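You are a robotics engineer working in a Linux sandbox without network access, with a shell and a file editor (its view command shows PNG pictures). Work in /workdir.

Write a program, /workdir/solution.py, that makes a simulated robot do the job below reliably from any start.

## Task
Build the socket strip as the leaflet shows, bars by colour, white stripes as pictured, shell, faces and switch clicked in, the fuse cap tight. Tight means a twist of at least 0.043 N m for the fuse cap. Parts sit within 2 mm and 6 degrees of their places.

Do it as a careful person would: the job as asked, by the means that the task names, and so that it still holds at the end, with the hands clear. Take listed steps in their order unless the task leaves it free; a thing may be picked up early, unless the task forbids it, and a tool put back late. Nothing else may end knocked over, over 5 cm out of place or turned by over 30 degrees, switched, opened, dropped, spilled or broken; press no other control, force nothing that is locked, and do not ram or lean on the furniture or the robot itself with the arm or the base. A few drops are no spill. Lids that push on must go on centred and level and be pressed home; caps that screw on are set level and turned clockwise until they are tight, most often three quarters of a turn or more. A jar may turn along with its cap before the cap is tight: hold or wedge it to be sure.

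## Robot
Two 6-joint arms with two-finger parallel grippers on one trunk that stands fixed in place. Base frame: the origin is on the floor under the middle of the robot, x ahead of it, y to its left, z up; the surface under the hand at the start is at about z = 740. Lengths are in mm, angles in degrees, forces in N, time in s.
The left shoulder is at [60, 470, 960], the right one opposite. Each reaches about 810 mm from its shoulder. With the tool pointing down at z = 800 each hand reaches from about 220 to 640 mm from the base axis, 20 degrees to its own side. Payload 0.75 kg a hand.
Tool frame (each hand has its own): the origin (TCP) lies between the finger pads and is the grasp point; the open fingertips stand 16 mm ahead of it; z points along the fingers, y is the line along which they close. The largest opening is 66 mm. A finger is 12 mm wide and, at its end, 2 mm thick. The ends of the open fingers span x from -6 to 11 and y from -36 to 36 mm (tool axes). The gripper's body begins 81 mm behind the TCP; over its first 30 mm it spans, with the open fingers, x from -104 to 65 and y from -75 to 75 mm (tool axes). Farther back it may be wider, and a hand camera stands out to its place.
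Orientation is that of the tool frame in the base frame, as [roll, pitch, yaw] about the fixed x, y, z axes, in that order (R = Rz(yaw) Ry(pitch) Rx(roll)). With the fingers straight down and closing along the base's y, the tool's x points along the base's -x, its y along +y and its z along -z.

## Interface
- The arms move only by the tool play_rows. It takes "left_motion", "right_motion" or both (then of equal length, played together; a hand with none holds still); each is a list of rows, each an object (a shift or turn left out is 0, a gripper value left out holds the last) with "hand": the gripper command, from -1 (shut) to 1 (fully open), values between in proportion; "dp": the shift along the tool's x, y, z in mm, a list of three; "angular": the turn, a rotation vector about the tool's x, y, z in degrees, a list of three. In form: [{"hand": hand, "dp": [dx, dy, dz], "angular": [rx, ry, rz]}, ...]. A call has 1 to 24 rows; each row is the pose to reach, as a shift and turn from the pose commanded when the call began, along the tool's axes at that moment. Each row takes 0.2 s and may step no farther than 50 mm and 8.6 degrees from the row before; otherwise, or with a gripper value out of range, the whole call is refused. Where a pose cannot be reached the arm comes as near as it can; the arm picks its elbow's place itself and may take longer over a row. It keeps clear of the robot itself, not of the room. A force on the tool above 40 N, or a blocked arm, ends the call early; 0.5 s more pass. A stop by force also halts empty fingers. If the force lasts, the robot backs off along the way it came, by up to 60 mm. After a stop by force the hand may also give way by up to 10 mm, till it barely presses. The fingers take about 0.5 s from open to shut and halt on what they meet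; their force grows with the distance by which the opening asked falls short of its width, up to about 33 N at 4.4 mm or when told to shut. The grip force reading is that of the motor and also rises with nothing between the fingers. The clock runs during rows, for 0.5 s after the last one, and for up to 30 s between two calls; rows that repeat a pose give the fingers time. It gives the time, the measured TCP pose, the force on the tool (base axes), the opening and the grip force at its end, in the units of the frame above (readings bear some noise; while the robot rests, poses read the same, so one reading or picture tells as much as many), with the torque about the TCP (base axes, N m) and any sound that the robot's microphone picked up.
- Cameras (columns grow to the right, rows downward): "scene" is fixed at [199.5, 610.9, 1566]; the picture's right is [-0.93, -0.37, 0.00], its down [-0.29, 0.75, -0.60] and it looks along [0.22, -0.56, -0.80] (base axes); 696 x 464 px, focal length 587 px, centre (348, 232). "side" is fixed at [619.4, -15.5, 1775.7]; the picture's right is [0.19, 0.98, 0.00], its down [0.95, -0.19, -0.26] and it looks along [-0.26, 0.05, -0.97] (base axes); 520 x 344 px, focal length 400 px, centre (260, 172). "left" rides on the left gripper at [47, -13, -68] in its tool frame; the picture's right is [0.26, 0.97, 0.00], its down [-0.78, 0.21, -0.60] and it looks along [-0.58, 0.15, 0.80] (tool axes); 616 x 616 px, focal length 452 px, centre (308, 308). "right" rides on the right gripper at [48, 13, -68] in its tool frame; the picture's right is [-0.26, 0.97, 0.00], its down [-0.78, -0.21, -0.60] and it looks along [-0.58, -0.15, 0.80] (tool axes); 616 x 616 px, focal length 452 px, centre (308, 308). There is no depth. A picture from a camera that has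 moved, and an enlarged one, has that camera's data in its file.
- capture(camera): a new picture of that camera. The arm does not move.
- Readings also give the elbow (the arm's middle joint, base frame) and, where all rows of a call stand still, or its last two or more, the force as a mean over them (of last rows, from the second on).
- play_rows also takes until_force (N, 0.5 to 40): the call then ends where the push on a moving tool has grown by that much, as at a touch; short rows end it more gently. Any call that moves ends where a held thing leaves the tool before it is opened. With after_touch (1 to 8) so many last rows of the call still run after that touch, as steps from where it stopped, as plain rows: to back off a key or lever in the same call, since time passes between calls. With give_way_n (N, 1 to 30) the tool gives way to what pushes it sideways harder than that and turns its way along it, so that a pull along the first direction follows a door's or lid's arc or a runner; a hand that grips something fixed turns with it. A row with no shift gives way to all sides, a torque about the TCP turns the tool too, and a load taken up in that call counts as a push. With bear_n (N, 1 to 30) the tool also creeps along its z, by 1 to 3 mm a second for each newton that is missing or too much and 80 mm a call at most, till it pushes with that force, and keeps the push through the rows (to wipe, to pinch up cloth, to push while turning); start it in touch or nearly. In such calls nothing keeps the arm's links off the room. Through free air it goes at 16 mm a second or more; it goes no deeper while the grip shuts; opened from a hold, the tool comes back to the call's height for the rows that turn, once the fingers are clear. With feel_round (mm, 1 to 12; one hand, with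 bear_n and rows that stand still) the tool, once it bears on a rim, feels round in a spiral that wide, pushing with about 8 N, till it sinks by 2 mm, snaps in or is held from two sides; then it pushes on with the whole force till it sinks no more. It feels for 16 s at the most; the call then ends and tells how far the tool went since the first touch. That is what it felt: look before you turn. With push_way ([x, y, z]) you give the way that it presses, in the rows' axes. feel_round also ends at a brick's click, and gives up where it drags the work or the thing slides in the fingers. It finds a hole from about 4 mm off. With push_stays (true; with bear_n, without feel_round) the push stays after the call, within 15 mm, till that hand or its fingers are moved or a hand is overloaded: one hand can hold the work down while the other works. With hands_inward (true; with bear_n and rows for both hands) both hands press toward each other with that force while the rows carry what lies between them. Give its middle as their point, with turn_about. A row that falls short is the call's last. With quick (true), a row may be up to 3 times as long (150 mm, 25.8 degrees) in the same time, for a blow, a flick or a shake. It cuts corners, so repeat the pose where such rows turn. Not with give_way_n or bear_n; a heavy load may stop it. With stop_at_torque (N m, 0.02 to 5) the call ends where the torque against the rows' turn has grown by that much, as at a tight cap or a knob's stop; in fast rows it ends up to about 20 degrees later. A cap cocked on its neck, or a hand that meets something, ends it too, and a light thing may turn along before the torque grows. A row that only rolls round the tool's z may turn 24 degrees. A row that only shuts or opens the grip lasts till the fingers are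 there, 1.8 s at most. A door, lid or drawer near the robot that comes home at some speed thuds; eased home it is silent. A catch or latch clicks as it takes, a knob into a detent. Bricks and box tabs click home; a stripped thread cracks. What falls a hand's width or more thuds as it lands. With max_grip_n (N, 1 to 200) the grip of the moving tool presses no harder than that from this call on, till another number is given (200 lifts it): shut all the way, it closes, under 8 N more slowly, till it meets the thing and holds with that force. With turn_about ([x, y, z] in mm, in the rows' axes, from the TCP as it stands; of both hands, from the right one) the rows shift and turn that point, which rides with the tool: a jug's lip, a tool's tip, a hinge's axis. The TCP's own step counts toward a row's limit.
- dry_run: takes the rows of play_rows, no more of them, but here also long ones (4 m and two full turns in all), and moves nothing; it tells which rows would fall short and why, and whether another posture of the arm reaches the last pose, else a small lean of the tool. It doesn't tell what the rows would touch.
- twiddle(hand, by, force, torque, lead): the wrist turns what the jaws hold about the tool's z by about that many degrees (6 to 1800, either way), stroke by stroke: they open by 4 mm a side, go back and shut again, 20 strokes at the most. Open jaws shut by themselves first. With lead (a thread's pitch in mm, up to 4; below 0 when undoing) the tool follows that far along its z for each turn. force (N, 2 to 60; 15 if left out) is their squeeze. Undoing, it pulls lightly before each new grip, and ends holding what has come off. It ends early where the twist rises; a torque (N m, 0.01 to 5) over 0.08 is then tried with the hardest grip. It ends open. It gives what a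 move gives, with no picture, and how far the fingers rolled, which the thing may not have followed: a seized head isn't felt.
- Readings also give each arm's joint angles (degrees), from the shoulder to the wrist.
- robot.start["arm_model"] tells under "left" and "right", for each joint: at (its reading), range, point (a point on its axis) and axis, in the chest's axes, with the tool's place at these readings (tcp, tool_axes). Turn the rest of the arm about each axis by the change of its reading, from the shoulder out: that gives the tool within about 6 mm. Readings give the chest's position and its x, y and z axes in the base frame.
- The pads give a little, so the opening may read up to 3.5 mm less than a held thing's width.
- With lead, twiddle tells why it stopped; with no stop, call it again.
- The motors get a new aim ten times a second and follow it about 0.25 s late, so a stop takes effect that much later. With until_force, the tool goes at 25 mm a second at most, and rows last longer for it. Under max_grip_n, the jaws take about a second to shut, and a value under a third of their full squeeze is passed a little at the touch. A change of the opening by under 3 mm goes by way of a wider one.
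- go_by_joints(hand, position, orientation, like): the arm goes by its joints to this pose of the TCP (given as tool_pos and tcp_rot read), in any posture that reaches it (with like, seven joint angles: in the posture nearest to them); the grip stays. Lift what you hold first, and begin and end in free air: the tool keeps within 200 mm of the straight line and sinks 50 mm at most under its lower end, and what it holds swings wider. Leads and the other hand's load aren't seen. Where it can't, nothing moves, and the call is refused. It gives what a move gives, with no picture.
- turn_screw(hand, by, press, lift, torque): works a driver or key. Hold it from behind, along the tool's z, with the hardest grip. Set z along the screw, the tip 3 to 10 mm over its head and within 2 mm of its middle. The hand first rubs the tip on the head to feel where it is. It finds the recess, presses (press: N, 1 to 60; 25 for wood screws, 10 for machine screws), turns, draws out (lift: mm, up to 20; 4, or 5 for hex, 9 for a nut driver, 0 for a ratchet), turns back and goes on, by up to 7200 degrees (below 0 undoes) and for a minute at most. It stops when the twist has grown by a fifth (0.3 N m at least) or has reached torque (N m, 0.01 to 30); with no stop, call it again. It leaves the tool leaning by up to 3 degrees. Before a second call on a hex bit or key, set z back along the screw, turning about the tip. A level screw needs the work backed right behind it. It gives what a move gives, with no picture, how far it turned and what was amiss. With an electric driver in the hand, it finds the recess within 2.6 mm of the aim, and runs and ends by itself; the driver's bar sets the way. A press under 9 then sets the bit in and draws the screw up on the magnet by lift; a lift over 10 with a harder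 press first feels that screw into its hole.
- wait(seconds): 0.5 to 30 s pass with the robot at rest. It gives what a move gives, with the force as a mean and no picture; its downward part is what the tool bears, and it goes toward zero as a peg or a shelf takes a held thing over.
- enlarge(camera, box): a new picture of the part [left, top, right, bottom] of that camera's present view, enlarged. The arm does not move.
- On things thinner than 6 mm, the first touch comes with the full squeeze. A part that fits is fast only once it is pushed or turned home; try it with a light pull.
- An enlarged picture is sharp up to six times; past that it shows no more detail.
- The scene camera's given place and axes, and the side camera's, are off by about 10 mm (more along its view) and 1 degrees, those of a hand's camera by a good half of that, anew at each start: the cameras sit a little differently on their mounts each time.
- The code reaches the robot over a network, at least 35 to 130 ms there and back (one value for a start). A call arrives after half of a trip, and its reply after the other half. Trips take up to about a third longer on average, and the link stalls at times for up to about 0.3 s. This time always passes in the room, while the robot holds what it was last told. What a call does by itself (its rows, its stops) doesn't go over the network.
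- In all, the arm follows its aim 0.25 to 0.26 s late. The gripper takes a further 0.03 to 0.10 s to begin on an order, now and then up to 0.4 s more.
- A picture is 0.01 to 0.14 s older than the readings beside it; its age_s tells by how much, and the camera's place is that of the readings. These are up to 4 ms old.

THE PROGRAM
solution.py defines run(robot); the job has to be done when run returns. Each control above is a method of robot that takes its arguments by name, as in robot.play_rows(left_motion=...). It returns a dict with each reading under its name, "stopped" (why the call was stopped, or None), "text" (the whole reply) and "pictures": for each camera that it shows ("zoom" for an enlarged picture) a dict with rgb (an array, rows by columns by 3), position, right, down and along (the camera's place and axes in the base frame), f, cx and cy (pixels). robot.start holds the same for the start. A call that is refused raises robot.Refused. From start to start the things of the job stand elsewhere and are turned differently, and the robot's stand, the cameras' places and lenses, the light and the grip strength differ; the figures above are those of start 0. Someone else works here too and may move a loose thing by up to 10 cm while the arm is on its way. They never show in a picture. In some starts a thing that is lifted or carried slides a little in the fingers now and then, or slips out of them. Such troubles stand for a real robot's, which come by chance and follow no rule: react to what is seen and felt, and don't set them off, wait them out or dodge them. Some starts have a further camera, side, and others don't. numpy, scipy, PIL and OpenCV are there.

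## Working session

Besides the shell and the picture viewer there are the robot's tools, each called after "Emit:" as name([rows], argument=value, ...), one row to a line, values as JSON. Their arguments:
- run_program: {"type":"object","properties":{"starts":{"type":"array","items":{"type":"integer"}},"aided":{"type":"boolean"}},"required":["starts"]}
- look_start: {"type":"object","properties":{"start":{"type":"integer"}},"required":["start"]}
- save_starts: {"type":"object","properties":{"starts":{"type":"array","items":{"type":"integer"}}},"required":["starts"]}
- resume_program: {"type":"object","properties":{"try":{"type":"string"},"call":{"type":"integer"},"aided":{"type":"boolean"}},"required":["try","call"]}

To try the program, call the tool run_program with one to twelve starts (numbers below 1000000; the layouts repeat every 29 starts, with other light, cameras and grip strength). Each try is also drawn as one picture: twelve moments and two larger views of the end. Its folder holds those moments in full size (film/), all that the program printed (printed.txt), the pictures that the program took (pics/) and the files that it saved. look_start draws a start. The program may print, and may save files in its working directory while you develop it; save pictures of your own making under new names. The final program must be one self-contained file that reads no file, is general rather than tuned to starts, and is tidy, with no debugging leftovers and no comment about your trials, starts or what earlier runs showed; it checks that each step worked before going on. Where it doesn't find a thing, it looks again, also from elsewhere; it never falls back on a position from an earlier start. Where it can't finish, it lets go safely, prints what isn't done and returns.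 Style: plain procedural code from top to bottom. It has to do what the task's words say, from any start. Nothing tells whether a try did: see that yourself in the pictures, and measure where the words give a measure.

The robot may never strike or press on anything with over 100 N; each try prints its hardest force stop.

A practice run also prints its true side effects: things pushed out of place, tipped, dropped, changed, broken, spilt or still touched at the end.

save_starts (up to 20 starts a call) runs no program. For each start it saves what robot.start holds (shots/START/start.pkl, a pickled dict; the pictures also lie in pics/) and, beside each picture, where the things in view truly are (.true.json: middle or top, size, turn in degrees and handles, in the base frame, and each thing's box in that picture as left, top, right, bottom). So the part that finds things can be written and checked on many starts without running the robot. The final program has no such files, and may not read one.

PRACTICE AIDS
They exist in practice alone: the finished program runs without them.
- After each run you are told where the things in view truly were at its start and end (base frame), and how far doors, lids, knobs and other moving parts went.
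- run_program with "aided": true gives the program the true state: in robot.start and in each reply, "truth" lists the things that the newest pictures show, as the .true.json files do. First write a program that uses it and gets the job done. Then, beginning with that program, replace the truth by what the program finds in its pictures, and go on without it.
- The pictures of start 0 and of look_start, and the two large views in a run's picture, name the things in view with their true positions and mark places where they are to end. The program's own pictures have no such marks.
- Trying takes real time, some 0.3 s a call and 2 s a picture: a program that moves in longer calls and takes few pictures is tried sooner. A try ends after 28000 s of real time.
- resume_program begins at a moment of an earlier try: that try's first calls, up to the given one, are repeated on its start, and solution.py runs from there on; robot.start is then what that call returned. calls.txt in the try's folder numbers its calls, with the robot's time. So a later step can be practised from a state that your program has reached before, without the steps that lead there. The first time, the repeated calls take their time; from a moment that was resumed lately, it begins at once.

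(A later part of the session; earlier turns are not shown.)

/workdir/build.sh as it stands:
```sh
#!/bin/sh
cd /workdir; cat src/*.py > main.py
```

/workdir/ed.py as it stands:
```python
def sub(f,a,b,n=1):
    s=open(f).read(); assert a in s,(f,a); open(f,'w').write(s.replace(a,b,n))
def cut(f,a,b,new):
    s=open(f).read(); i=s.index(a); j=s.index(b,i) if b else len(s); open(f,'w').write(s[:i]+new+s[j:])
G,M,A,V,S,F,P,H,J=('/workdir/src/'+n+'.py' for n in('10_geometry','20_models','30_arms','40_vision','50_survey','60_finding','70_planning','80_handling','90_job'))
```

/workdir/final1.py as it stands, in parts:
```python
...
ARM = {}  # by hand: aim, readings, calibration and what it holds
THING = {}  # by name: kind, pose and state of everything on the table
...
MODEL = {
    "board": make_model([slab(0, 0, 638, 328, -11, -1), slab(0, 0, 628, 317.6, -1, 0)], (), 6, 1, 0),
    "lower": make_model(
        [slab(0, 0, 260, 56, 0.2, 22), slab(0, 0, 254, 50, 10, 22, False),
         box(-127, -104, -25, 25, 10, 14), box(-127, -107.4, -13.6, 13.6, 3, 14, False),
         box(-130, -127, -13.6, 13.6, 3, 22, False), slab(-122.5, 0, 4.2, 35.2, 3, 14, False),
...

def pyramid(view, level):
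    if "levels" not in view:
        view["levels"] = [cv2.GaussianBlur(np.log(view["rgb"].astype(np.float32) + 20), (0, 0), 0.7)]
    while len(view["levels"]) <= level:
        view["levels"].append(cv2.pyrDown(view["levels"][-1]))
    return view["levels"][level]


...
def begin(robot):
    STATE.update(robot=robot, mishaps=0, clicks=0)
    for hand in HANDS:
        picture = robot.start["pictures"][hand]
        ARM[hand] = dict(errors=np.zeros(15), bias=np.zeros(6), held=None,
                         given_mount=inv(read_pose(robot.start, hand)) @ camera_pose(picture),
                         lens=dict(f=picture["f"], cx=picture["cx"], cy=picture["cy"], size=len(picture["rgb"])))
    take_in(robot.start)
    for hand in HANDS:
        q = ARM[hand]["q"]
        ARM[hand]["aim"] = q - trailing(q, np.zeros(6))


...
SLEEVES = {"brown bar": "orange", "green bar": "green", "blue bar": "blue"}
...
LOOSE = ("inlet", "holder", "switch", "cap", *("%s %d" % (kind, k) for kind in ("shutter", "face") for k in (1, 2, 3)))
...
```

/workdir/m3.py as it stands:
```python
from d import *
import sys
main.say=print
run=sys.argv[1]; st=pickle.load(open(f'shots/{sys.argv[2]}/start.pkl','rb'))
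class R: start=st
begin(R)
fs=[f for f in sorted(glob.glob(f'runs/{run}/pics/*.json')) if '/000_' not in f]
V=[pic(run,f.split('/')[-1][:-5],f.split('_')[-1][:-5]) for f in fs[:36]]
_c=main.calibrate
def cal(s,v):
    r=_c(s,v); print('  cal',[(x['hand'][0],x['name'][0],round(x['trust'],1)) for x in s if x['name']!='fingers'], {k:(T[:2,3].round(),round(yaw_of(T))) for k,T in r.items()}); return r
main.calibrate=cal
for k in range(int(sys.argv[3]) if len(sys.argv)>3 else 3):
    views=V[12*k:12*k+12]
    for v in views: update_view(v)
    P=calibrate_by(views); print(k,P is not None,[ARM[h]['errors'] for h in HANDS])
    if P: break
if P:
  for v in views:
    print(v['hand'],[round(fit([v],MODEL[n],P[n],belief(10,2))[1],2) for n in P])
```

View /workdir/v/a.png

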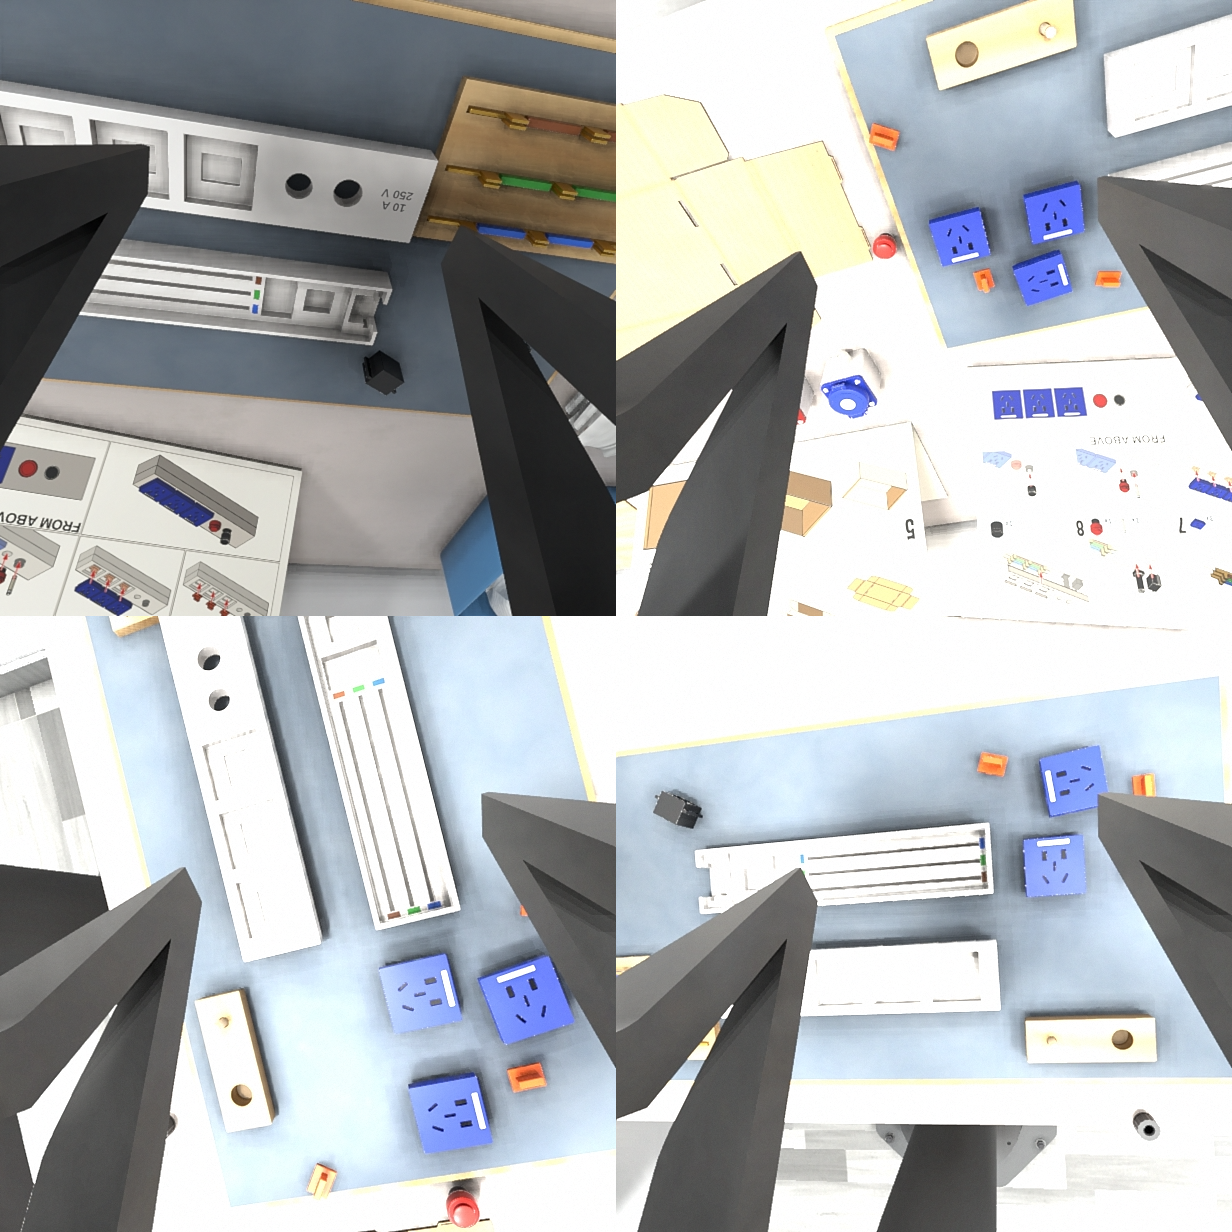

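```bash
cd /workdir; export OPENBLAS_NUM_THREADS=1; cp -r src src_056; python - <<'E'
from ed import *
sub(V,'''def pyramid(view, level):
    if "levels" not in view:
        view["levels"] = [cv2.GaussianBlur(np.log(view["rgb"].astype(np.float32) + 20), (0, 0), 0.7)]
''','''def pyramid(view, level):
    """The picture's log brightness at this level; an overexposed camera's highlights are stretched."""
    if "levels" not in view:
        rgb = view["rgb"].astype(np.float32)
        light = np.log(rgb + 20) + ARM[view["hand"]]["glare"] * (rgb / 255) ** 12
        view["levels"] = [cv2.GaussianBlur(light, (0, 0), 0.7)]
''')
sub(S,'''        ARM[hand] = dict(errors=np.zeros(15), bias=np.zeros(6), held=None,
''','''        ARM[hand] = dict(errors=np.zeros(15), bias=np.zeros(6), held=None,
                         glare=float(np.mean(picture["rgb"].min(2) >= 250) > 0.1),
''')
E
./build.sh; sed -i 's/^def cal(s,v):/def cal(s,v):/; s/round(x\[.trust.\],1)/float(round(x["trust"],1))/' m3.py; cat >> m3.py <<'E'
  for name in ("lower", "upper", "rack", "block", "fuse", *SLEEVES, *LOOSE):
        THING[name] = dict(kind=next(word for word in name.split() if word in MODEL), pose=None)
E
(python m3.py 056_start201 201 > o1.txt 2>&1 &) ; cat src/70_planning.py; cat m1.py
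```

```text
# ---------------------------------------------------------------------------- planning


def all_round(z, width, cost=0):
    return [((0, 0, z), about(2, yaw) @ X, width, cost) for yaw in range(0, 180, 15)]


# The point between the pads, the closing axis, the part's width there, and a dislike.
GRIPS = {
    "lower": [((x, 0, 14), Y, 56, abs(x) / 30) for x in (0, -30, 30, -60, 60)],
    "strip": [((x, 0, 34), Y, 56, abs(x) / 30) for x in (0, -20, 20)],
    "upper": [((x, 0, 17), Y, 56, abs(x + 20) / 15) for x in (-20, 0, -40, -60, 20)],
    "bar": [((x, 0, 20), Y, 4.8, abs(x) / 25) for x in (0, -50, 50)] + [((x, 0, 11), Z, 22, 0) for x in (-50, 50)],
    "inlet": [((8, 0, 20), Y, 26, 0.2), ((8, 0, 12), Y, 26, 0.5), ((0, 0, 20), X, 22, 0),
              ((0, 0, 12), X, 22, 0.3), ((-3.5, 0, 21), Y, 34, 1), ((-3.5, 0, 12), Y, 34, 1)],
    "holder": all_round(35, 16) + all_round(25, 16, 0.3),
    "shutter": [((0, 0, 11), Y, 5, 0), ((0, 0, 11), X, 15, 0.5), ((0, 0, 1.5), X, 22, 1),
                ((0, 0, 1.5), Y, 16, 1)],
    "face": [((0, 0, z), axis, 46, cost) for z, cost in ((13, 0), (9, 0.5), (7, 1)) for axis in (X, Y)],
    "fuse": all_round(29, 6),
    "switch": all_round(19, 22) + all_round(15.5, 22, 0.5) + all_round(4.5, 15.1, 0.5),
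    "cap": all_round(11, 17.9) + all_round(7.5, 17.9, 0.3) + all_round(4, 17.9, 1),
}
# Grips askew, in which a part may turn. They only serve to bring it nearer.
ASKEW = 7
GRIPS["shutter"] += [((0, 0, z), axis, abs(axis) @ [15, 5, 0], ASKEW + cost) for z, cost in ((16, 0), (17.5, 1))
                     for axis in about(2, np.r_[15:76:7.5, 105:166:7.5]) @ X]
GRIPS["bar"] += [((x, 0, high / 2), axis, abs(axis) @ [0, 4.8, high], ASKEW + abs(x) / 25)
                 for x, high in ((0, 22), (-25, 13.5), (25, 13.5), (-65, 10), (65, 10))
                 for axis in about(0, np.arange(0, 180, 15)) @ Y]
GRIPS["inlet"] += all_round(20, 37, ASKEW)
GRIPS["switch"] += all_round(17, 22, ASKEW)
GRIPS["face"] += [((0, 0, 13), about(2, yaw) @ X, 53, ASKEW) for yaw in (15, 75, 105, 165)]
FOLD = {"lower": 1, "strip": 1, "upper": 1, "bar": 2, "inlet": 1, "holder": 4, "shutter": 2, "face": 1,
        "fuse": 24, "switch": 24, "cap": 24}
PICK_GAP, RELEASE_GAP = 4.0, 2.0
FIELD_LOW, FIELD_SIZE = np.array([150, -600]), np.array([700, 1200])


@lru_cache(None)
def grasps_of(kind):
    """All ways to hold a part: tool poses in its frame, widths, openings to come with, and costs."""
    poses, widths, costs = [], [], []
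    angles = np.arange(0, 360, 7.5)
    for point, axis, width, cost in GRIPS[kind]:
        tip = {"shutter": 11, "switch": 21}.get(kind, 16) if cost >= ASKEW else 16
        for closing in (axis, -axis):
            ahead = -Z if closing[2] == 0 else X
            R = np.c_[np.cross(closing, ahead), closing, ahead] @ about(1, angles)
            for depth in (5, 3, 1.5) + (-1.5,) * (kind == "fuse"):
                poses.append(pose(point + R @ [-0.5 if kind == "cap" else -3.2, 0, depth - tip], R))
                widths.append(0 * angles + width)
                costs.append(0 * angles + cost + 0.3 * (5 - depth))
    poses, widths, costs = map(np.concatenate, (poses, widths, costs))
    free = np.ones(len(poses), bool)
    for back in np.arange(-1, 30, 1.5):
        rear, front, inner, _ = finger_section(widths + 1.5, max(back, 0))
        for side in (-1, 1):
            row = np.linspace(rear - 3, front + 3, 12)[:, None] * X + side * inner[:, None, None] * Y
            free &= ~inside(MODEL[kind]["shapes"], apply(poses, row + (16 - back) * Z)).any(1)
    spans = np.ptp(hull_of(kind) @ poses[:, :3, 1].T, axis=0)
    spans = np.where((kind == "bar") | ((kind == "shutter") & (costs >= ASKEW)), widths, spans)
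    openings = np.minimum(spans + 2 * PICK_GAP, 66)
    return dict(pose=poses[free], width=widths[free], opening=openings[free], cost=costs[free],
                release=widths[free] + 2 * RELEASE_GAP)


def field_cells(points):
    cells = np.clip(np.round(points[..., :2] - FIELD_LOW).astype(int), 0, FIELD_SIZE - 1)
    return cells[..., 0], cells[..., 1]


def heights(without=()):
    """The height of everything on the table, widened by a little and by some more."""
    local = apply(inv(STATE["board"]), np.dstack([*np.indices(FIELD_SIZE) + FIELD_LOW[:, None, None],
                                                  np.zeros(FIELD_SIZE)]))
    beyond = (abs(local[..., :2]) - MODEL["board"]["high"][:2]).max(2)
    field = np.where(beyond < 0, BOARD_Z, TABLE_Z + 1.5).astype(np.float32)
    for name, thing in THING.items():
        if name not in without and thing["pose"] is not None:
            points = apply(thing["pose"], skin_of(thing["kind"]))
            np.maximum.at(field, field_cells(points), points[:, 2].astype(np.float32))
    return [cv2.dilate(field, cv2.getStructuringElement(cv2.MORPH_ELLIPSE, (size, size)))
            for size in (3, 9)]


def reach_cost(hand, poses):
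    """How awkward the arm stands at these poses; infinite where it cannot come down to them."""
    q = joints_for(hand, poses)
    tilt = angle_between(poses[..., :3, 2], -Z)
    cost = (tilt / 30) ** 2 + np.maximum(abs(q[..., 5]) - 140, 0) / 30
    cost += np.maximum(50 - q[..., 2], 0) / 15 + np.maximum(36 - q[..., 2], 0) / 4
    cost += 4 * ~within_range(q, 4) + 2 * ~within_range(q, 2.5)
    good = within_range(q, 1) & within_range(joints_for(hand, moved(poses, 40 * Z))) & (tilt < 56)
    gap = body_gap(poses[good])
    cost[good] += np.where(gap > 12, np.maximum(35 - gap, 0) / 10, np.inf)
    return np.where(good, cost + (slant(hand, poses) / 25) ** 2, np.inf)


def slant(hand, poses):
    """How much flatter than from an upright tool the camera looks; depth is then hard to judge."""
    along = mount(hand)[:3, 2]
    return np.maximum(angle_between(poses[..., :3, :3] @ along, -Z) - angle_between(along, Z), 0)


def room_cost(poses, widths, openings, fields):
    """How tight it is round the hand at these poses; infinite where it would do more than graze."""
    points = np.r_[HAND_POINTS, HAND_POINTS[:64]]
    gaps = np.where(np.arange(len(points)) < len(HAND_POINTS), openings[:, None], widths[:, None])
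    gaps *= np.r_[HAND_SPREAD, HAND_SPREAD[:64]][:, 1]
    x, y, z = (poses[:, k, :3] @ points.T + poses[:, k, 1:2] * gaps + poses[:, k, 3:] for k in range(3))
    cells = (x - FIELD_LOW[0] + 0.5).astype(int) * FIELD_SIZE[1] + (y - FIELD_LOW[1] + 0.5).astype(int)
    z -= 0.05 * (16 - points[:, 2])
    near, far = ((z - field.take(cells, mode="clip")).min(1) for field in fields)
    cost = np.clip(2.5 - near, 0, 2) / 2 + np.clip(1 - far, 0, 3) / 2 + 4 * np.maximum(0.8 - near, 0)
    return np.where(near > -1.3, cost, np.inf)


def grasp_costs(hand, kind, places, stage, fields, chosen=True):
    """The cost of each grasp (columns) of the part at each of its places (rows)."""
    grasps, widths, openings = (grasps_of(kind)[key] for key in ("pose", "width", stage))
    cost = np.full((len(places), len(grasps)), np.inf, np.float32)
    up = places[:, 2, :3]
    level = abs(up @ grasps[:, :3, 1].T) < (0.7 if len(places) == 1 else 0.4)
    pairs = np.array(np.nonzero((up @ grasps[:, :3, 2].T < -0.55) & level & chosen))
    for i, j in np.array_split(pairs, pairs.shape[1] // 1000 + 1, 1):
        poses = places[i] @ grasps[j]
        value = reach_cost(hand, poses) + (poses[:, 2, 1] / 0.35) ** 2
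        some = np.isfinite(value)
        if fields and some.any():
            value[some] += room_cost(poses[some], widths[j[some]], openings[j[some]], fields)
        cost[i, j] = value
    return cost


def alike_seats(kind, seat):
    return seat @ flat(0, 0, 0, np.arange(FOLD[kind]) * 360 / FOLD[kind])


def best_of(total, hand, places):
    i, j = np.unravel_index(total.argmin(), total.shape)
    return dict(cost=total[i, j], hand=hand, grasp=j, place=places[i])


def cheapest(plans):
    return min(plans, key=lambda plan: plan["cost"])


def pick_costs(hand, name, fields):
    thing = THING[name]
    cost = grasp_costs(hand, thing["kind"], thing["pose"][None], "opening", fields)[0]
    return cost + grasps_of(thing["kind"])["cost"] + 2.5 * thing.get("failed", {}).get(hand, 0)


def seat_costs(hand, kind, seats, fields):
    """A seat is hit best with an upright tool. The cap needs one, since the wrist has to turn it."""
    grasps = grasps_of(kind)
    tilt = angle_between(grasps["pose"][:, :3, 2], -Z)
    fitting = (grasps["cost"] < ASKEW) & ((tilt < 1) | (kind != "cap"))
    cost = grasp_costs(hand, kind, THING["lower"]["pose"] @ seats, "release", fields, fitting)
    return cost + np.float32((tilt / 18) ** 2 + (slant(hand, grasps["pose"]) / 10) ** 2)


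def direct_plan(name, seat):
    """The best hand and grasp that take the part straight to its seat in the strip."""
    kind, fields = THING[name]["kind"], heights([name])
    seats = alike_seats(kind, seat)
    return cheapest(best_of(pick_costs(hand, name, fields) + seat_costs(hand, kind, seats, fields), hand, seats)
                    for hand in HANDS)


def free_room(fields, level=BOARD_Z):
    """For each cell, how far a bare surface of this height reaches round it."""
    return cv2.distanceTransform(np.uint8(abs(fields[0] - level) < 2), cv2.DIST_L2, 5)


def stretch(hand, points):
    """How far the points lie beyond the easy reach of an upright tool."""
    return np.maximum(norm(points[..., :2] - shoulder(hand)[:2], axis=-1) - 560, 0) / 50


def free_spots(fields, radius):
    """Bare places on the board, for either hand and for both."""
    cells = np.mgrid[250:600:10, -350:350:10].reshape(2, -1).T
    room = free_room(fields)[field_cells(cells)] - radius
    left, right = (stretch(hand, cells) for hand in HANDS)
    crowding = np.where(room > 9, np.maximum(35 - room, 0) / 20, np.inf)
    spots = []
    for cost in (left + right, 3 * left + right, left + 3 * right) * 2:
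        if np.isfinite(crowding).any():
            spots.append(cells[(cost + crowding).argmin()])
            crowding[norm(cells - spots[-1], axis=1) < 45] = np.inf
    if not spots:
        raise Trouble("the board has no free place")
    return np.array(spots)


def resting(kind, down, spots):
    """The part on the board at these spots, turned every way, with this side of it downward."""
    R = about(2, np.arange(0, 360, 15)) @ swing(down, -Z)
    low = (hull_of(kind) @ R[0, 2]).min()
    p = np.c_[spots, np.full(len(spots), BOARD_Z - low)][:, None] - R @ MODEL[kind]["mid"] * [1, 1, 0]
    return pose(p, R).reshape(-1, 4, 4)


def tipping_angle(kind):
    skin = skin_of(kind)
    return np.degrees(np.arctan2(np.ptp(skin[skin[:, 2] < 1, :2], axis=0).min() / 2, skin[:, 2].mean()))


def ways_down(kind, down):
    """How a part may be let go: its lowest side, the way in which it then rests, and a dislike.

    The first way is upright. From a small lean it drops back upright; from its side it tumbles.
    """
    tilt = angle_between(down, -Z)
    side = unit(down * [1, 1, 0]) if 5 < tilt < 175 else X

    def leaning(angle, turn=0):
        return rotation(angle * np.cross(about(2, turn) @ side, Z)) @ -Z

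    ways = [(-Z, 0, 0)]
    if tilt > 50:
        ways.append((down, 1, 0))
    ways += [(leaning(share * tipping_angle(kind)), 0, 8 * share) for share in (0.3, 0.6)
             if share * tipping_angle(kind) < tilt]
    return ways + [(leaning(angle, turn), None, angle / 4) for angle in (90, 105)
                   for turn in (0, 90, 180, 270) if angle < tilt - 25]


def stage_plan(name, seat):
    """The first move on the cheapest way to the seat that leads over other places on the board."""
    kind, fields = THING[name]["kind"], heights([name])
    down, dislike = -THING[name]["pose"][2, :3], grasps_of(kind)["cost"]
    spots = free_spots(fields, radius_of(name) if down[2] > -0.7 else norm(MODEL[kind]["high"][:2]))
    first = {hand: pick_costs(hand, name, fields) for hand in HANDS}
    onward = {hand: seat_costs(hand, kind, alike_seats(kind, seat), fields).min(0) for hand in HANDS}
    ways = ways_down(kind, down)
    places = np.array([resting(kind, lowest, spots) for lowest, _, _ in ways])
    costs = {hand: np.array([grasp_costs(hand, kind, some, "opening", fields,
                                         np.isfinite(first[hand]) | (rests is not None))
                             for some, (_, rests, _) in zip(places, ways)]) for hand in HANDS}
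    for _ in range(3):
        later = np.min([(costs[hand][:2] + dislike + onward[hand]).min(2) for hand in HANDS], 0)
        later = np.float32([extra + (np.zeros(places.shape[1]) if rests is None else later[rests])
                            for _, rests, extra in ways])
        via = {hand: (costs[hand] + later[..., None]).reshape(later.size, -1) for hand in HANDS}
        onward = {hand: np.minimum(onward[hand], via[hand].min(0) + 2) for hand in HANDS}
    return cheapest(best_of(via[hand] + np.float32(first[hand]), hand, places.reshape(-1, 4, 4)) for hand in HANDS)


def fetching_plan(name):
    """Puts a fallen bar on a bare place that both hands reach: upright, flat, or so that it topples."""
    fields, down = heights([name]), -THING[name]["pose"][2, :3]
    room, cells = free_room(fields), np.mgrid[290:560:15, -300:300:15].reshape(2, -1).T
    roll = 0 if down[2] < -0.9 else 158 if down[2] > 0.7 else 90
    places = resting("bar", about(0, np.copysign(roll, down[1])) @ -Z, cells[room[field_cells(cells)] > 12])
    spare = room[field_cells(apply(places, hull_of("bar")))].min(1, initial=30)
    effort = np.where(spare > 4, sum(stretch(hand, places[:, :3, 3]) for hand in HANDS) - spare / 3, np.inf)
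    best, plans = np.argsort(effort)[:200], []
    for hand in HANDS:
        first = pick_costs(hand, name, fields)
        total = grasp_costs(hand, "bar", places[best], "opening", fields, np.isfinite(first))
        plans.append(best_of(total + first + effort[best, None], hand, places[best]))
    return cheapest(plans)


def handover_plan(name, seat):
    """One hand picks up a lying bar and holds it upright in the air; the other takes it by its middle."""
    fields, grasps, plans = heights([name]), grasps_of("bar"), []
    edgewise = (abs(grasps["pose"][:, 2, 1]) > 0.99) & (grasps["cost"] < ASKEW)
    central = abs(apply(grasps["pose"], 16 * Z)[:, 0]) < 10
    x, y, yaw = np.mgrid[370:451:40, 60:121:60, 0:360:15].reshape(3, -1)
    for giver, taker in (HANDS, HANDS[::-1]):
        shown = flat(x, y * SIDE[taker], BOARD_Z + 150, yaw)
        first = np.where(edgewise, pick_costs(giver, name, fields), np.inf)
        onward = seat_costs(taker, "bar", alike_seats("bar", seat), fields) + np.where(central, grasps["cost"], np.inf)
        taking = grasp_costs(taker, "bar", shown, "opening", None, np.isfinite(onward.min(0))) + onward.min(0)
        some = np.argsort(first)[:30]
        poses = shown[:, None] @ grasps["pose"][some]
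        aside = angle_between(poses[..., :3, 2], 0.4 * X + SIDE[taker] * Y)
        good = within_range(joints_for(giver, poses), 8) & (body_gap(poses) > 30) & (aside < 50)
        total = np.where(good, aside / 20, np.inf) + first[some] + taking.min(1)[:, None]
        i, j = np.unravel_index(total.argmin(), total.shape)
        second = taking[i].argmin()
        plans.append(dict(cost=total[i, j], hand=giver, grasp=some[j], shown=poses[i, j], taker=taker,
                          second=second, place=alike_seats("bar", seat)[onward[:, second].argmin()]))
    return cheapest(plans)


def fingertip_plan(spots, fields):
    """The hand and the tool's pose at the first spot with which shut fingers best reach all these spots."""
    yaw, tilt = (a.ravel() for a in np.meshgrid(np.arange(0, 360, 15), np.arange(-30, 16, 7.5)))
    poses = np.array([downward(spot, yaw, tilt) for spot in spots]) @ pose([-3.2, 0, -16])
    room = np.max([room_cost(some, 0 * tilt, 0 * tilt, fields) for some in poses], 0)
    return cheapest(best_of((reach_cost(hand, poses).max(0) + room)[:, None], hand, poses[0]) for hand in HANDS)


def way_out(name, fields):
    """The shift along which a hemmed-in part can slide to where it is best picked up."""
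    kind, T = THING[name]["kind"], THING[name]["pose"]
    hull = apply(T, hull_of(kind))
    shifts = about(2, np.arange(0, 360, 5))[:, None, :, 0] * np.arange(0, 161, 4)[:, None]
    cells = field_cells(hull + shifts[..., None, :])
    clash = (cv2.erode(fields[0], np.ones((5, 5)))[cells] > hull[:, 2] + 2).mean(2)
    passable = np.minimum.accumulate(clash <= clash[:, :1] + 0.02, axis=1)
    level = BOARD_Z if hull[:, 2].min() > TABLE_Z + 6 else TABLE_Z
    effort = (norm(shifts, axis=2) / 100 - free_room(fields, level)[cells].clip(0, 25).mean(2) / 4)[passable]
    best = np.argsort(effort)[:200:4]
    shifts = shifts[passable][best]
    picks = [grasp_costs(hand, kind, moved(T, shifts), "opening", fields) + grasps_of(kind)["cost"] for hand in HANDS]
    return shifts[(np.min(picks, (0, 2)).clip(0, 30) + effort[best]).argmin()]


def shoving_plan(name):
    """Where shut fingers come down behind a piece of a hemmed-in part, and how far they push it along."""
    fields, middle = heights([name]), middle_of(name)
    shift = way_out(name, fields)
    axes = about(2, np.degrees(np.arctan2(shift[1], shift[0])))
    skin = (apply(THING[name]["pose"], skin_of(THING[name]["kind"])) - middle) @ axes
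    level = skin[:, 2].min() + 2.2
    skin, plans = skin[skin[:, 2] > level, :2], [dict(cost=np.inf)]
    for along, aside in np.mgrid[-90:60:3, -9:10:3].reshape(2, -1).T:
        ahead = skin[abs(skin[:, 1] - aside) < 2.5, 0] - along
        if norm(shift) > 8 and 7 < ahead[ahead > -7].min(initial=99) < 11:
            start, way = middle + axes @ [along, aside, level], shift + 6 * axes[:, 0]
            plan = fingertip_plan(np.linspace(start, start + way, 12), fields)
            plans.append(dict(plan, cost=plan["cost"] + abs(aside) / 3, way=way))
    return cheapest(plans)


def spare_place(hand):
    """Where to put down what the hand holds: upright on a bare spot, else where it came from."""
    arm = ARM[hand]
    if arm["held"] not in LOOSE:
        return arm["origin"]
    kind, fields = THING[arm["held"]]["kind"], heights([arm["held"]])
    places = resting(kind, -Z, free_spots(fields, radius_of(arm["held"])))
    chosen = np.arange(len(grasps_of(kind)["cost"])) == arm["grasp"]
    cost = grasp_costs(hand, kind, places, "opening", fields, chosen).min(1)
    return places[cost.argmin()] if np.isfinite(cost.min()) else arm["origin"]


def widest_opening(name, goal, width, least):
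    """The widest opening with which the fingers can come down round the part as freely."""
    openings = np.minimum(least + np.arange(0, 13, 4), 66)
    cost = room_cost(np.array([goal] * 4), np.full(4, width), openings, heights([name]))
    return openings[(cost - 0.1 * np.arange(4)).argmin()]


def strip_names():
    return ["lower"] + [name for name, thing in THING.items() if thing.get("seat") is not None]


def strip_in_the_way(name):
    """Whether a part that lies beside the strip could be gripped much better without it."""
    costs = [min(pick_costs(hand, name, fields).min() for hand in HANDS)
             for fields in (heights([name]), heights([name] + strip_names()))]
    local = apply(inv(THING["lower"]["pose"]), middle_of(name))
    return costs[1] + 3 < costs[0] and (abs(local) > MODEL["lower"]["high"])[:2].any()


def strip_plan(steps, must):
    """A place for the strip from which these steps are easier; its cost is the change in effort."""
    strip, fields = THING["lower"], heights(strip_names())
    x, y, yaw = np.mgrid[270:540:10, -200:260:15, -180:180:15].reshape(3, -1)
    places = np.r_[strip["pose"][None], flat(x, y, BOARD_Z, yaw + yaw_of(strip["pose"]))]
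    room = free_room(fields)[field_cells(apply(places, spread(204, 15) * 102 * X))].min(1) - 28
    effort = np.where(room > 14, np.maximum(28 - room, 0) / 7, np.inf) + np.r_[0, abs(yaw) / 60]
    for name in steps:
        local = abs(apply(inv(places), middle_of(name))[:, :2]) - MODEL["lower"]["high"][:2]
        effort += np.maximum(radius_of(name) / 2 + 40 - norm(np.maximum(local, 0), axis=1), 0) / 4 * (name in LOOSE)
    effort[0] = 0 if lies_on_board(strip["pose"]) and not must else 99
    for name, (seat, _) in steps.items():
        far = {hand: stretch(hand, (places @ seat)[:, :3, 3]) ** 2 for hand in HANDS}
        if name == "cap":
            far = {hand: 20 * far[hand] for hand in HANDS}
        effort += np.min([far[hand] + min(stretch(hand, middle_of(name)) ** 2 / 3, 3) for hand in HANDS], 0)
    best = np.argsort(effort[1:])[:300] + 1
    plans = []
    for hand in HANDS:
        first = pick_costs(hand, "lower", fields)
        total = grasp_costs(hand, strip["kind"], places[best], "release", fields, np.isfinite(first))
        plans.append(best_of((total + first) / 2 + (effort[best] - effort[0])[:, None], hand, places[best]))
    return cheapest(plans)


from d import *
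import resource,time,tracemalloc
mem=lambda: resource.getrusage(0).ru_maxrss//1000
print(mem())
state("054_start109","inlet")
t=time.time(); tracemalloc.start()
state('054_start117','fuse'); n='switch'; T0=THING[n]['pose']; u=unit((middle_of(n)-shoulder('right'))*[1,1,0])
for dd in (0,3,6,9):
    THING[n]['pose']=moved(T0,dd*u); t=time.time()
    p=stage_plan(n,OUTER_STEPS[n][0]); G=grasps_of(n); print(dd,direct_plan(n,OUTER_STEPS[n][0])['cost'],p['cost'],p['hand'],G['cost'][p['grasp']],(G['pose'][p['grasp']]@[0,0,16,1])[:3],joints_for('right',THING[n]['pose']@G['pose'][p['grasp']]),p['place'][:3,3],time.time()-t,mem(),tracemalloc.get_traced_memory())
```

```bash
cd /workdir; cat runs/056_start204/printed.txt; cat src/90_job.py; grep -n "^def " src/80_handling.py; ls runs/056_start204
```

```text
Trying again: the face 2 is not where it was
Trying again: no grip takes the face 2 to its seat
Trying again: no grip takes the face 2 to its seat
Trying again: no grip takes the face 2 to its seat
Trying again: no grip takes the face 2 to its seat
Trying again: no grip takes the face 2 to its seat
Trying again: no grip takes the face 2 to its seat
Trying again: no grip takes the face 2 to its seat
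Trying again: no grip takes the face 2 to its seat
Trying again: no grip takes the face 2 to its seat
Stopped: the face 2 could not be put in
Not done: face 2, face 3, fuse, switch, cap


# ---------------------------------------------------------------------------- the job

# For each part its seat in the lower shell, and how far above that it meets the seat's mouth.
INNER_STEPS = {
    **{colour + " bar": (flat(45, y, 3), 7) for colour, y in GROOVES_Y.items()},
    "inlet": (flat(-119, 0, 3), 19),
    "holder": (flat(FUSE_X, 0, 3), 7),
    "upper": (flat(0, 0, 17), 20.7),
}
OUTER_STEPS = {
    **{"shutter %d" % i: (flat(x, 0, 30.3), 2.7) for i, x in enumerate(SOCKETS_X, 1)},
    **{"face %d" % i: (flat(x, 0, 34), 6) for i, x in enumerate(SOCKETS_X, 1)},
    "fuse": (flat(FUSE_X, 0, 26), 22),
    "switch": (flat(SWITCH_X, 0, 28), 12),
    "cap": (flat(FUSE_X, 0, 48), 10),
}
COVERED = {"upper": (*SLEEVES, "inlet", "holder"), "cap": ("fuse",),
           **{"face %d" % i: ("shutter %d" % i,) for i in (1, 2, 3)}}


def mark_seated(name, seat):
    """From now on the part goes with the strip. The upper shell hides all but the holder."""
    THING[name].update(seat=seat, mishaps=STATE["mishaps"])
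    STATE["clicks"] -= THING[name]["kind"] in CLICKING
    set_pose("lower", THING["lower"]["pose"])
    if name == "upper":
        THING["lower"]["kind"] = "strip"
        for hidden in set(INNER_STEPS) - {"holder"}:
            del THING[hidden]


def discourage(name, plan):
    """Makes the grasp of this plan, and those like it, less welcome."""
    turns = grasps_of(THING[name]["kind"])["pose"][:, :3, :3]
    alike = np.sum(turns * turns[plan["grasp"]], (1, 2)) > 2.7
    failed = THING[name].setdefault("failed", {})
    failed[plan["hand"]] = failed.get(plan["hand"], 0) + alike


def place_strip(steps, gain=3, must=False):
    """Moves the strip if it must go, or these steps become that much easier. Tells whether it did."""
    for _ in range(4):
        plan = strip_plan(steps, must)
        say("strip plan", plan["cost"])
        if plan["cost"] > -gain:
            return False
        try:
            carry("lower", plan)
            return True
        except Exception as trouble:
            print("Trying again:", trouble)
            say(__import__("traceback").format_exc() * (not isinstance(trouble, Trouble)))
            STATE["mishaps"] += 1
            free_hands()
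            find_flat("lower")
    return False


def plan_for(name, seat):
    """The next move of a part, and whether that takes it to its seat."""
    kind, plan = THING[name]["kind"], direct_plan(name, seat)
    say(name, "direct", plan["hand"], round(plan["cost"], 1), "t", STATE["reply"]["time_s"])
    if kind == "bar" and np.isinf(plan["cost"]) and not in_rack(name):
        plan = handover_plan(name, seat)
        say("handover", plan["hand"], plan["cost"])
        return (plan, True) if np.isfinite(plan["cost"]) else (fetching_plan(name), False)
    if kind not in ("bar", "upper") and plan["cost"] > (40 if kind == "fuse" else 4):
        staging = stage_plan(name, seat)
        if staging["cost"] + 2 < plan["cost"]:
            return staging, False
    return plan, True


def advance(name, seat, entry):
    """Puts a part in, or makes the next move toward that. Gives its seat once it is home."""
    plan, final = plan_for(name, seat)
    if np.isinf(plan["cost"]):
        if place_strip({name: (seat, entry)}, 1, strip_in_the_way(name)) or shove_free(name):
            return None
        raise Trouble("no grip takes the %s to its seat" % name)
    try:
        if not final:
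            return carry(name, plan)
        hand_over(name, plan) if "taker" in plan else pick(name, plan["hand"], plan["grasp"])
        insert(plan.get("taker", plan["hand"]), plan["place"], entry)
        if THING[name]["kind"] in (*CLICKING, "cap") or looks_seated(name, plan["place"]):
            return plan["place"]
        raise Trouble("the %s is not home" % name)
    except Trouble:
        discourage(name, plan)
        raise


def put_in(name, seat, entry, lost=False):
    """Takes a part to its seat, by way of other places if need be. After a mishap it is found anew."""
    for _ in range(20):
        try:
            home = recover(name, seat) if lost else advance(name, seat, entry)
            if home is not None:
                return mark_seated(name, home)
            lost = False
        except Exception as trouble:
            print("Trying again:", trouble)
            say(__import__("traceback").format_exc() * (not isinstance(trouble, Trouble)))
            if THING[name]["pose"] is None:
                raise
            lost = True
    raise Trouble("the %s could not be put in" % name)


def check_under(cover, steps):
    """Looks again at what this part will hide, if there was a mishap since that went in."""
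    for name in COVERED.get(cover, ()):
        thing = THING[name]
        if thing["mishaps"] < STATE["mishaps"] and not looks_seated(name, thing["seat"]):
            print("Trying again: the %s has left its seat" % name)
            thing["seat"] = None
            put_in(name, *steps[name], lost=True)


def run(robot):
    begin(robot)
    open_steps = [*INNER_STEPS, *OUTER_STEPS]
    try:
        survey()
        checkpoint("survey")
        for steps in (INNER_STEPS, OUTER_STEPS):
            place_strip(steps)
            close_catches()
            for name, (seat, entry) in steps.items():
                check_under(name, steps)
                put_in(name, seat, entry)
                close_catches()
                open_steps.remove(name)
                checkpoint(name)
    except Exception as trouble:
        print("Stopped:", trouble)
        say(__import__("traceback").format_exc())
    with suppress(Exception):
        free_hands()
    for hand in HANDS:
        with suppress(Trouble):
            park(hand)
    print("Not done: " + ", ".join(open_steps) if open_steps else "The socket strip is built.")
12:def middle_of(name):
16:def radius_of(name):
21:def screens_for(name):
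29:def set_pose(name, T):
40:def refit(name, views, prior, least, guesses=()):
52:def sees_strip(view, least=0.38):
60:def holds(hand):
69:def close_view(hand, name):
73:def fit_in_hand(hand, view, grip, doubt, usual, changes):
92:def look_in_hand(hand):
113:def rise(hand, height, grip=None):
117:def sight_part(hand, name):
130:def above(name, index):
134:def take_hold(name, hand, index):
174:def pick(name, hand, index):
181:def hand_over(name, plan):
193:def let_go(hand):
201:def dive(hand, place, height):
219:def lower_in(hand, place, entry, tries=8):
252:def clear_fingertips(hand):
267:def click_home(hand):
287:def twist(hand, readings):
293:def screw_down(hand, place):
325:def stand_off(hand, seat, entry, poor):
344:def set_down(hand, place):
360:def carry(name, plan):
371:def insert(hand, seat, entry):
398:def seat_views(name, seat, count):
417:def light_on_holder(view):
428:def find_at_seat(name, seat):
455:def looks_seated(name, seat):
461:def free_hands():
477:def fasten_in_place(name, seat):
492:def press_on(spot):
509:def shove_free(name):
527:def close_catches():
540:def recover(name, seat):
calls.txt
film
film.png
pics
printed.txt
solution.py
```

```bash
cd /workdir; export OPENBLAS_NUM_THREADS=1; sed -n '105,200p;340,370p;490,557p' src/80_handling.py; grep -n '"face"' -A14 src/20_models.py | head -50; grep -n "def finger_section" -A22 src/*.py; cut -c1-400 o1.txt; tail -40 runs/056_start204/calls.txt | head -5; ls runs/056_start204/pics | tail -4
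```

```text
    note(name, view, view["tool"] @ now, score, np.eye(6))
    if score < 0.4 * arm["clearness"] - 0.02:
        raise Trouble("the %s does not sit in the fingers as it should" % name)
    if change > 1 and score > 0.15:
        arm["grip"] = now
        THING[name]["pose"] = tool(hand) @ now


def rise(hand, height, grip=None):
    return follow(hand, straight(hand, tool(hand), moved(tool(hand), height * Z), 5), grip)


def sight_part(hand, name):
    """Fits the part under the hand anew, and tells how clearly it shows."""
    view, T = close_view(hand, name), THING[name]["pose"]
    prior = belief([3, 3, 0.4 + (name != "fuse") * slant(hand, view["tool"]) / 30], [1, 1, 4])
    if any(arm["held"] == name for arm in ARM.values()):
        prior = belief(6, 4)
    least = 0.38 if name in ("lower", "upper") else 0.2
    score = refit(name, [view], prior, least, [moved(T, 4 * way) for way in (X, -X, Y, -Y)])
    if not score:
        raise Trouble("the %s is not where it was" % name)
    return score


def above(name, index):
    return moved(THING[name]["pose"] @ grasps_of(THING[name]["kind"])["pose"][index], 38 * Z)


def take_hold(name, hand, index):
    """Grips the part that lies under the hand."""
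    arm, thing = ARM[hand], THING[name]
    grasp, width, opening, release, cost = (grasps_of(thing["kind"])[key][index]
                                            for key in ("pose", "width", "opening", "release", "cost"))
    opening = widest_opening(name, thing["pose"] @ grasp, width, opening)
    for _ in range(7):
        clearness = sight_part(hand, name)
        goal = thing["pose"] @ grasp
        depth = apply(thing["pose"], hull_of(thing["kind"]))[:, 2].max() - apply(goal, 16 * Z)[2]
        settle(hand, moved(goal, (depth + 7) * Z), 1.5, opening)
        if sink(hand, goal) and error_at(hand, goal)[2] > 1.3:
            follow(hand, straight(hand, tool(hand), moved(goal, -1.2 * Z), 2.5))
        error = error_at(hand, goal) @ goal[:3, :3]
        say("   at grasp", error, round(opening - width))
        if abs(error[0]) < 2.5 and abs(error[1]) < 3 and -1.3 < error[2] < 3:
            if cost >= ASKEW:
                set_grip(hand, 0, max_grip_n=5)
            set_grip(hand, 0, max_grip_n=20 if cost >= ASKEW else 200)
            say("   closed", arm["width"], width, error_at(hand, goal))
            miss = error_at(hand, goal) @ goal[:3, :3] * [1, 0, 1]
            if abs(miss).max() < 4:
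                break
            set_grip(hand, opening)
        rise(hand, max(depth + 10, 38) - error_at(hand, goal)[2])
    else:
        raise Trouble("the fingers do not get round the %s" % name)
    arm.update(held=name, grasp=index, grip=moved(inv(grasp), -miss), release=release, origin=thing["pose"],
               watched=cost < ASKEW, held_width=width - (cost < ASKEW))
    if not holds(hand):
        arm["release"] = max(opening, arm["width"] + 4)
        let_go(hand)
        raise Trouble("the fingers did not close on the %s" % name)
    if arm["watched"]:
        view, doubt = close_view(hand, name), 0.2 + slant(hand, goal) / 30
        changes = [(side, up * doubt, 0) for side in (-6, -3, 0, 3, 6) for up in (-2, 0, 2)]
        arm["grip"], arm["clearness"] = fit_in_hand(hand, view, arm["grip"], (2, doubt), clearness, changes)
        note(name, view, view["tool"] @ arm["grip"], arm["clearness"], np.eye(6))


def pick(name, hand, index):
    bring(hand, above(name, index))
    take_hold(name, hand, index)
    if not rise(hand, 30) or not holds(hand):
        raise Trouble("the %s slipped from the fingers" % name)


def hand_over(name, plan):
    giver, taker = plan["hand"], plan["taker"]
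    pick(name, giver, plan["grasp"])
    travel(giver, plan["shown"])
    travel(taker, above(name, plan["second"]), 66)
    take_hold(name, taker, plan["second"])
    ARM[giver]["held"] = None
    set_grip(giver, 40)
    follow(giver, straight(giver, tool(giver), tool(giver) @ pose(-70 * Z), 10))
    ARM[taker]["origin"] = ARM[giver]["origin"]


def let_go(hand):
    ARM[hand]["held"] = None
    relax(hand)
    set_grip(hand, ARM[hand]["release"])
    rise(hand, 35)
    set_grip(hand, 66)


        raise OutOfReach("the seat of the %s is out of reach" % arm["held"])
    return min(options, key=lambda option: option[0])[1]


def set_down(hand, place):
    """Puts the held thing on the table; a bar or the fuse goes back into its stand."""
    arm = ARM[hand]
    name = arm["held"]
    bring(hand, moved(place @ inv(arm["grip"]), 45 * Z))
    look_in_hand(hand)
    goal = place @ inv(arm["grip"])
    if THING[name]["kind"] in ("bar", "fuse") and place[2, 2] > 0.9:
        lower_in(hand, place, 7 if name in SLEEVES else 11)
    else:
        settle(hand, moved(goal, 6 * Z), 2)
        sink(hand, moved(goal, -1.5 * Z))
    set_pose(name, place)
    let_go(hand)


def carry(name, plan):
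    """Moves a thing to another place on the board, and looks how it has come to lie."""
    say("carry", name, plan["hand"], round(plan["cost"], 1), plan["place"][:3, 3], yaw_of(plan["place"]).round(), "tilt", angle_between(plan["place"][2, :3], Z).round())
    pick(name, plan["hand"], plan["grasp"])
    set_down(plan["hand"], plan["place"])
    if name == "lower":
        sees_strip(snap(plan["hand"]))
    elif plan["place"][2, 2] < 0.999 or not ARM[plan["hand"]]["watched"]:
        find_again(name)




def press_on(spot):
    """Presses this spot of the strip down with shut fingers."""
    strip = THING["lower"]["pose"]
    plan = fingertip_plan([apply(strip, spot + 5 * Z)], heights())
    if np.isinf(plan["cost"]):
        return
    hand = plan["hand"]
    bring(hand, moved(plan["place"], 50 * Z))
    if sees_strip(snap(hand)):
        goal = THING["lower"]["pose"] @ inv(strip) @ plan["place"]
        settle(hand, goal, 1.5, 0)
        sink(hand, moved(goal, -6 * Z))
        press(hand, 16 * Z, 14)
        relax(hand)
        rise(hand, 50)


def shove_free(name):
    """Pushes a hemmed-in part to where it has more room. Tells whether there was a way to do so."""
    plan = shoving_plan(name)
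    if np.isinf(plan["cost"]):
        return False
    hand, goal = plan["hand"], plan["place"]
    say("shove", name, hand, plan["cost"], plan["way"], goal[:3, 3])
    bring(hand, moved(goal, 55 * Z))
    settle(hand, moved(goal, 25 * Z), 1.5, 0)
    if sink(hand, goal):
        learn(hand, goal)
        follow(hand, straight(hand, goal, moved(goal, plan["way"]), 3))
        set_pose(name, moved(THING[name]["pose"], plan["way"]))
    rise(hand, 55)
    find_again(name)
    return True


def close_catches():
    """If a catch was heard to open, presses the shell, the faces and the switch until it closes."""
    spots = [np.array([-34, 0, 40])]
    spots += [apply(thing["seat"], MODEL[thing["kind"]]["high"] * Z) for thing in THING.values()
              if thing["kind"] in CLICKING and thing.get("seat") is not None]
    for spot in spots * 2:
        if STATE["clicks"] < 0 and THING["lower"]["kind"] == "strip":
            say("press on", spot)
            with suppress(Trouble):
                press_on(spot)
    STATE["clicks"] = 0


def recover(name, seat):
    """Frees the hands and finds the part anew. Gives its seat if it has got home after all."""
    free_hands()
    STATE["mishaps"] += 1
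    kind, strip = THING[name]["kind"], THING["lower"]["pose"]
    last = THING[name]["pose"]
    seat = min(alike_seats(kind, seat), key=lambda T: norm(turn_of(strip @ T @ inv(last))))
    if norm((apply(strip @ seat, MODEL[kind]["mid"]) - middle_of(name))[:2]) < 15:
        THING[name]["tried_seat"] = seat
    if "tried_seat" in THING[name]:
        seat = THING[name]["tried_seat"]
        gap = find_at_seat(name, seat)
        if kind in (*CLICKING, "cap") and gap < 5:
            return seat if fasten_in_place(name, seat) else None
        if np.isfinite(gap):
            return seat if gap < 1.1 or (gap < 2.5 and looks_seated(name, seat)) else None
    THING[name]["pose"] = last
    find_again(name)
133:    "face": make_model([slab(0, 0, 40, 40, 0, 6), slab(0, 0, 46, 46, 6, 15), slab(0, 0, 35, 35, 0, 12, False)],
134-                       [(0, 19, 24, 3.1, 15, 0), (7.5, 9, 4, 8, 15, 0), (-7.5, 9, 4, 8, 15, 0),
135-                        (0, 0, 2, 8, 15, 0), (7.5, -10, 2, 8, 15, -30), (-7.5, -10, 2, 8, 15, 30)],
136-                       1.3, 0.5),
137-    "fuse": make_model([rod(0, 0, 6, 0, 32)], spacing=0.7, rounding=0.3),
138-    "switch": make_model([rod(0, 0, 15, 0, 12.2), rod(0, 0, 22, 12.2, 21), rod(0, 0, 15, 21, 25)]),
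139-    "cap": make_model([rod(0, 0, 17.9, 0, 15), rod(0, 0, 6.4, 0, 9, False)], spacing=0.7, rounding=1),
140-}
141-
142-
143-def finger_section(width, back):
144-    """A finger's x range and its inner and outer y at this distance behind its tip."""
145-    inner = width / 2 + 0.096 * back
146-    return -1.8 - 0.353 * back, 8.2 + 0.194 * back, inner, inner + 1.66 + 0.356 * min(back, 50)
147-
src/20_models.py:143:def finger_section(width, back):
src/20_models.py-144-    """A finger's x range and its inner and outer y at this distance behind its tip."""
src/20_models.py-145-    inner = width / 2 + 0.096 * back
src/20_models.py-146-    return -1.8 - 0.353 * back, 8.2 + 0.194 * back, inner, inner + 1.66 + 0.356 * min(back, 50)
src/20_models.py-147-
src/20_models.py-148-
src/20_models.py-149-def finger_model(width):
src/20_models.py-150-    """The fingers' edges that their own camera sees."""
src/20_models.py-151-    lines = []
src/20_models.py-152-    for side in (-1, 1):
src/20_models.py-153-        corners = []
src/20_models.py-154-        for back in (0, 30):
src/20_models.py-155-            rear, front, inner, outer = finger_section(width, back)
src/20_models.py-156-            corners += [np.array([x, side * y, 16 - back])
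src/20_models.py-157-                        for x, y in ((rear, inner), (front, inner), (front, outer))]
src/20_models.py-158-        lines += [(corners[i], corners[j]) for i, j in ((0, 1), (1, 2), (0, 3), (2, 5))]
src/20_models.py-159-    P = [(a + b) / 2 + spread(norm(b - a), 0.7) * (b - a) / 2 for a, b in lines]
src/20_models.py-160-    D = [0 * p + unit(b - a) for p, (a, b) in zip(P, lines)]
src/20_models.py-161-    return dict(P=np.concatenate(P), D=np.concatenate(D), mid=np.zeros(3), grid=None)
src/20_models.py-162-
src/20_models.py-163-
src/20_models.py-164-def screened(model, points, eye, samples=40):
src/20_models.py-165-    """Which points the model hides from the eye (all in the model's frame)."""
586 1120.2 s enlarge
587 1124.8 s play_rows
588 1124.9 s enlarge
589 1129.5 s play_rows
590 1130.3 s play_rows
675_zoom.json
675_zoom.png
677_zoom.json
677_zoom.png
```

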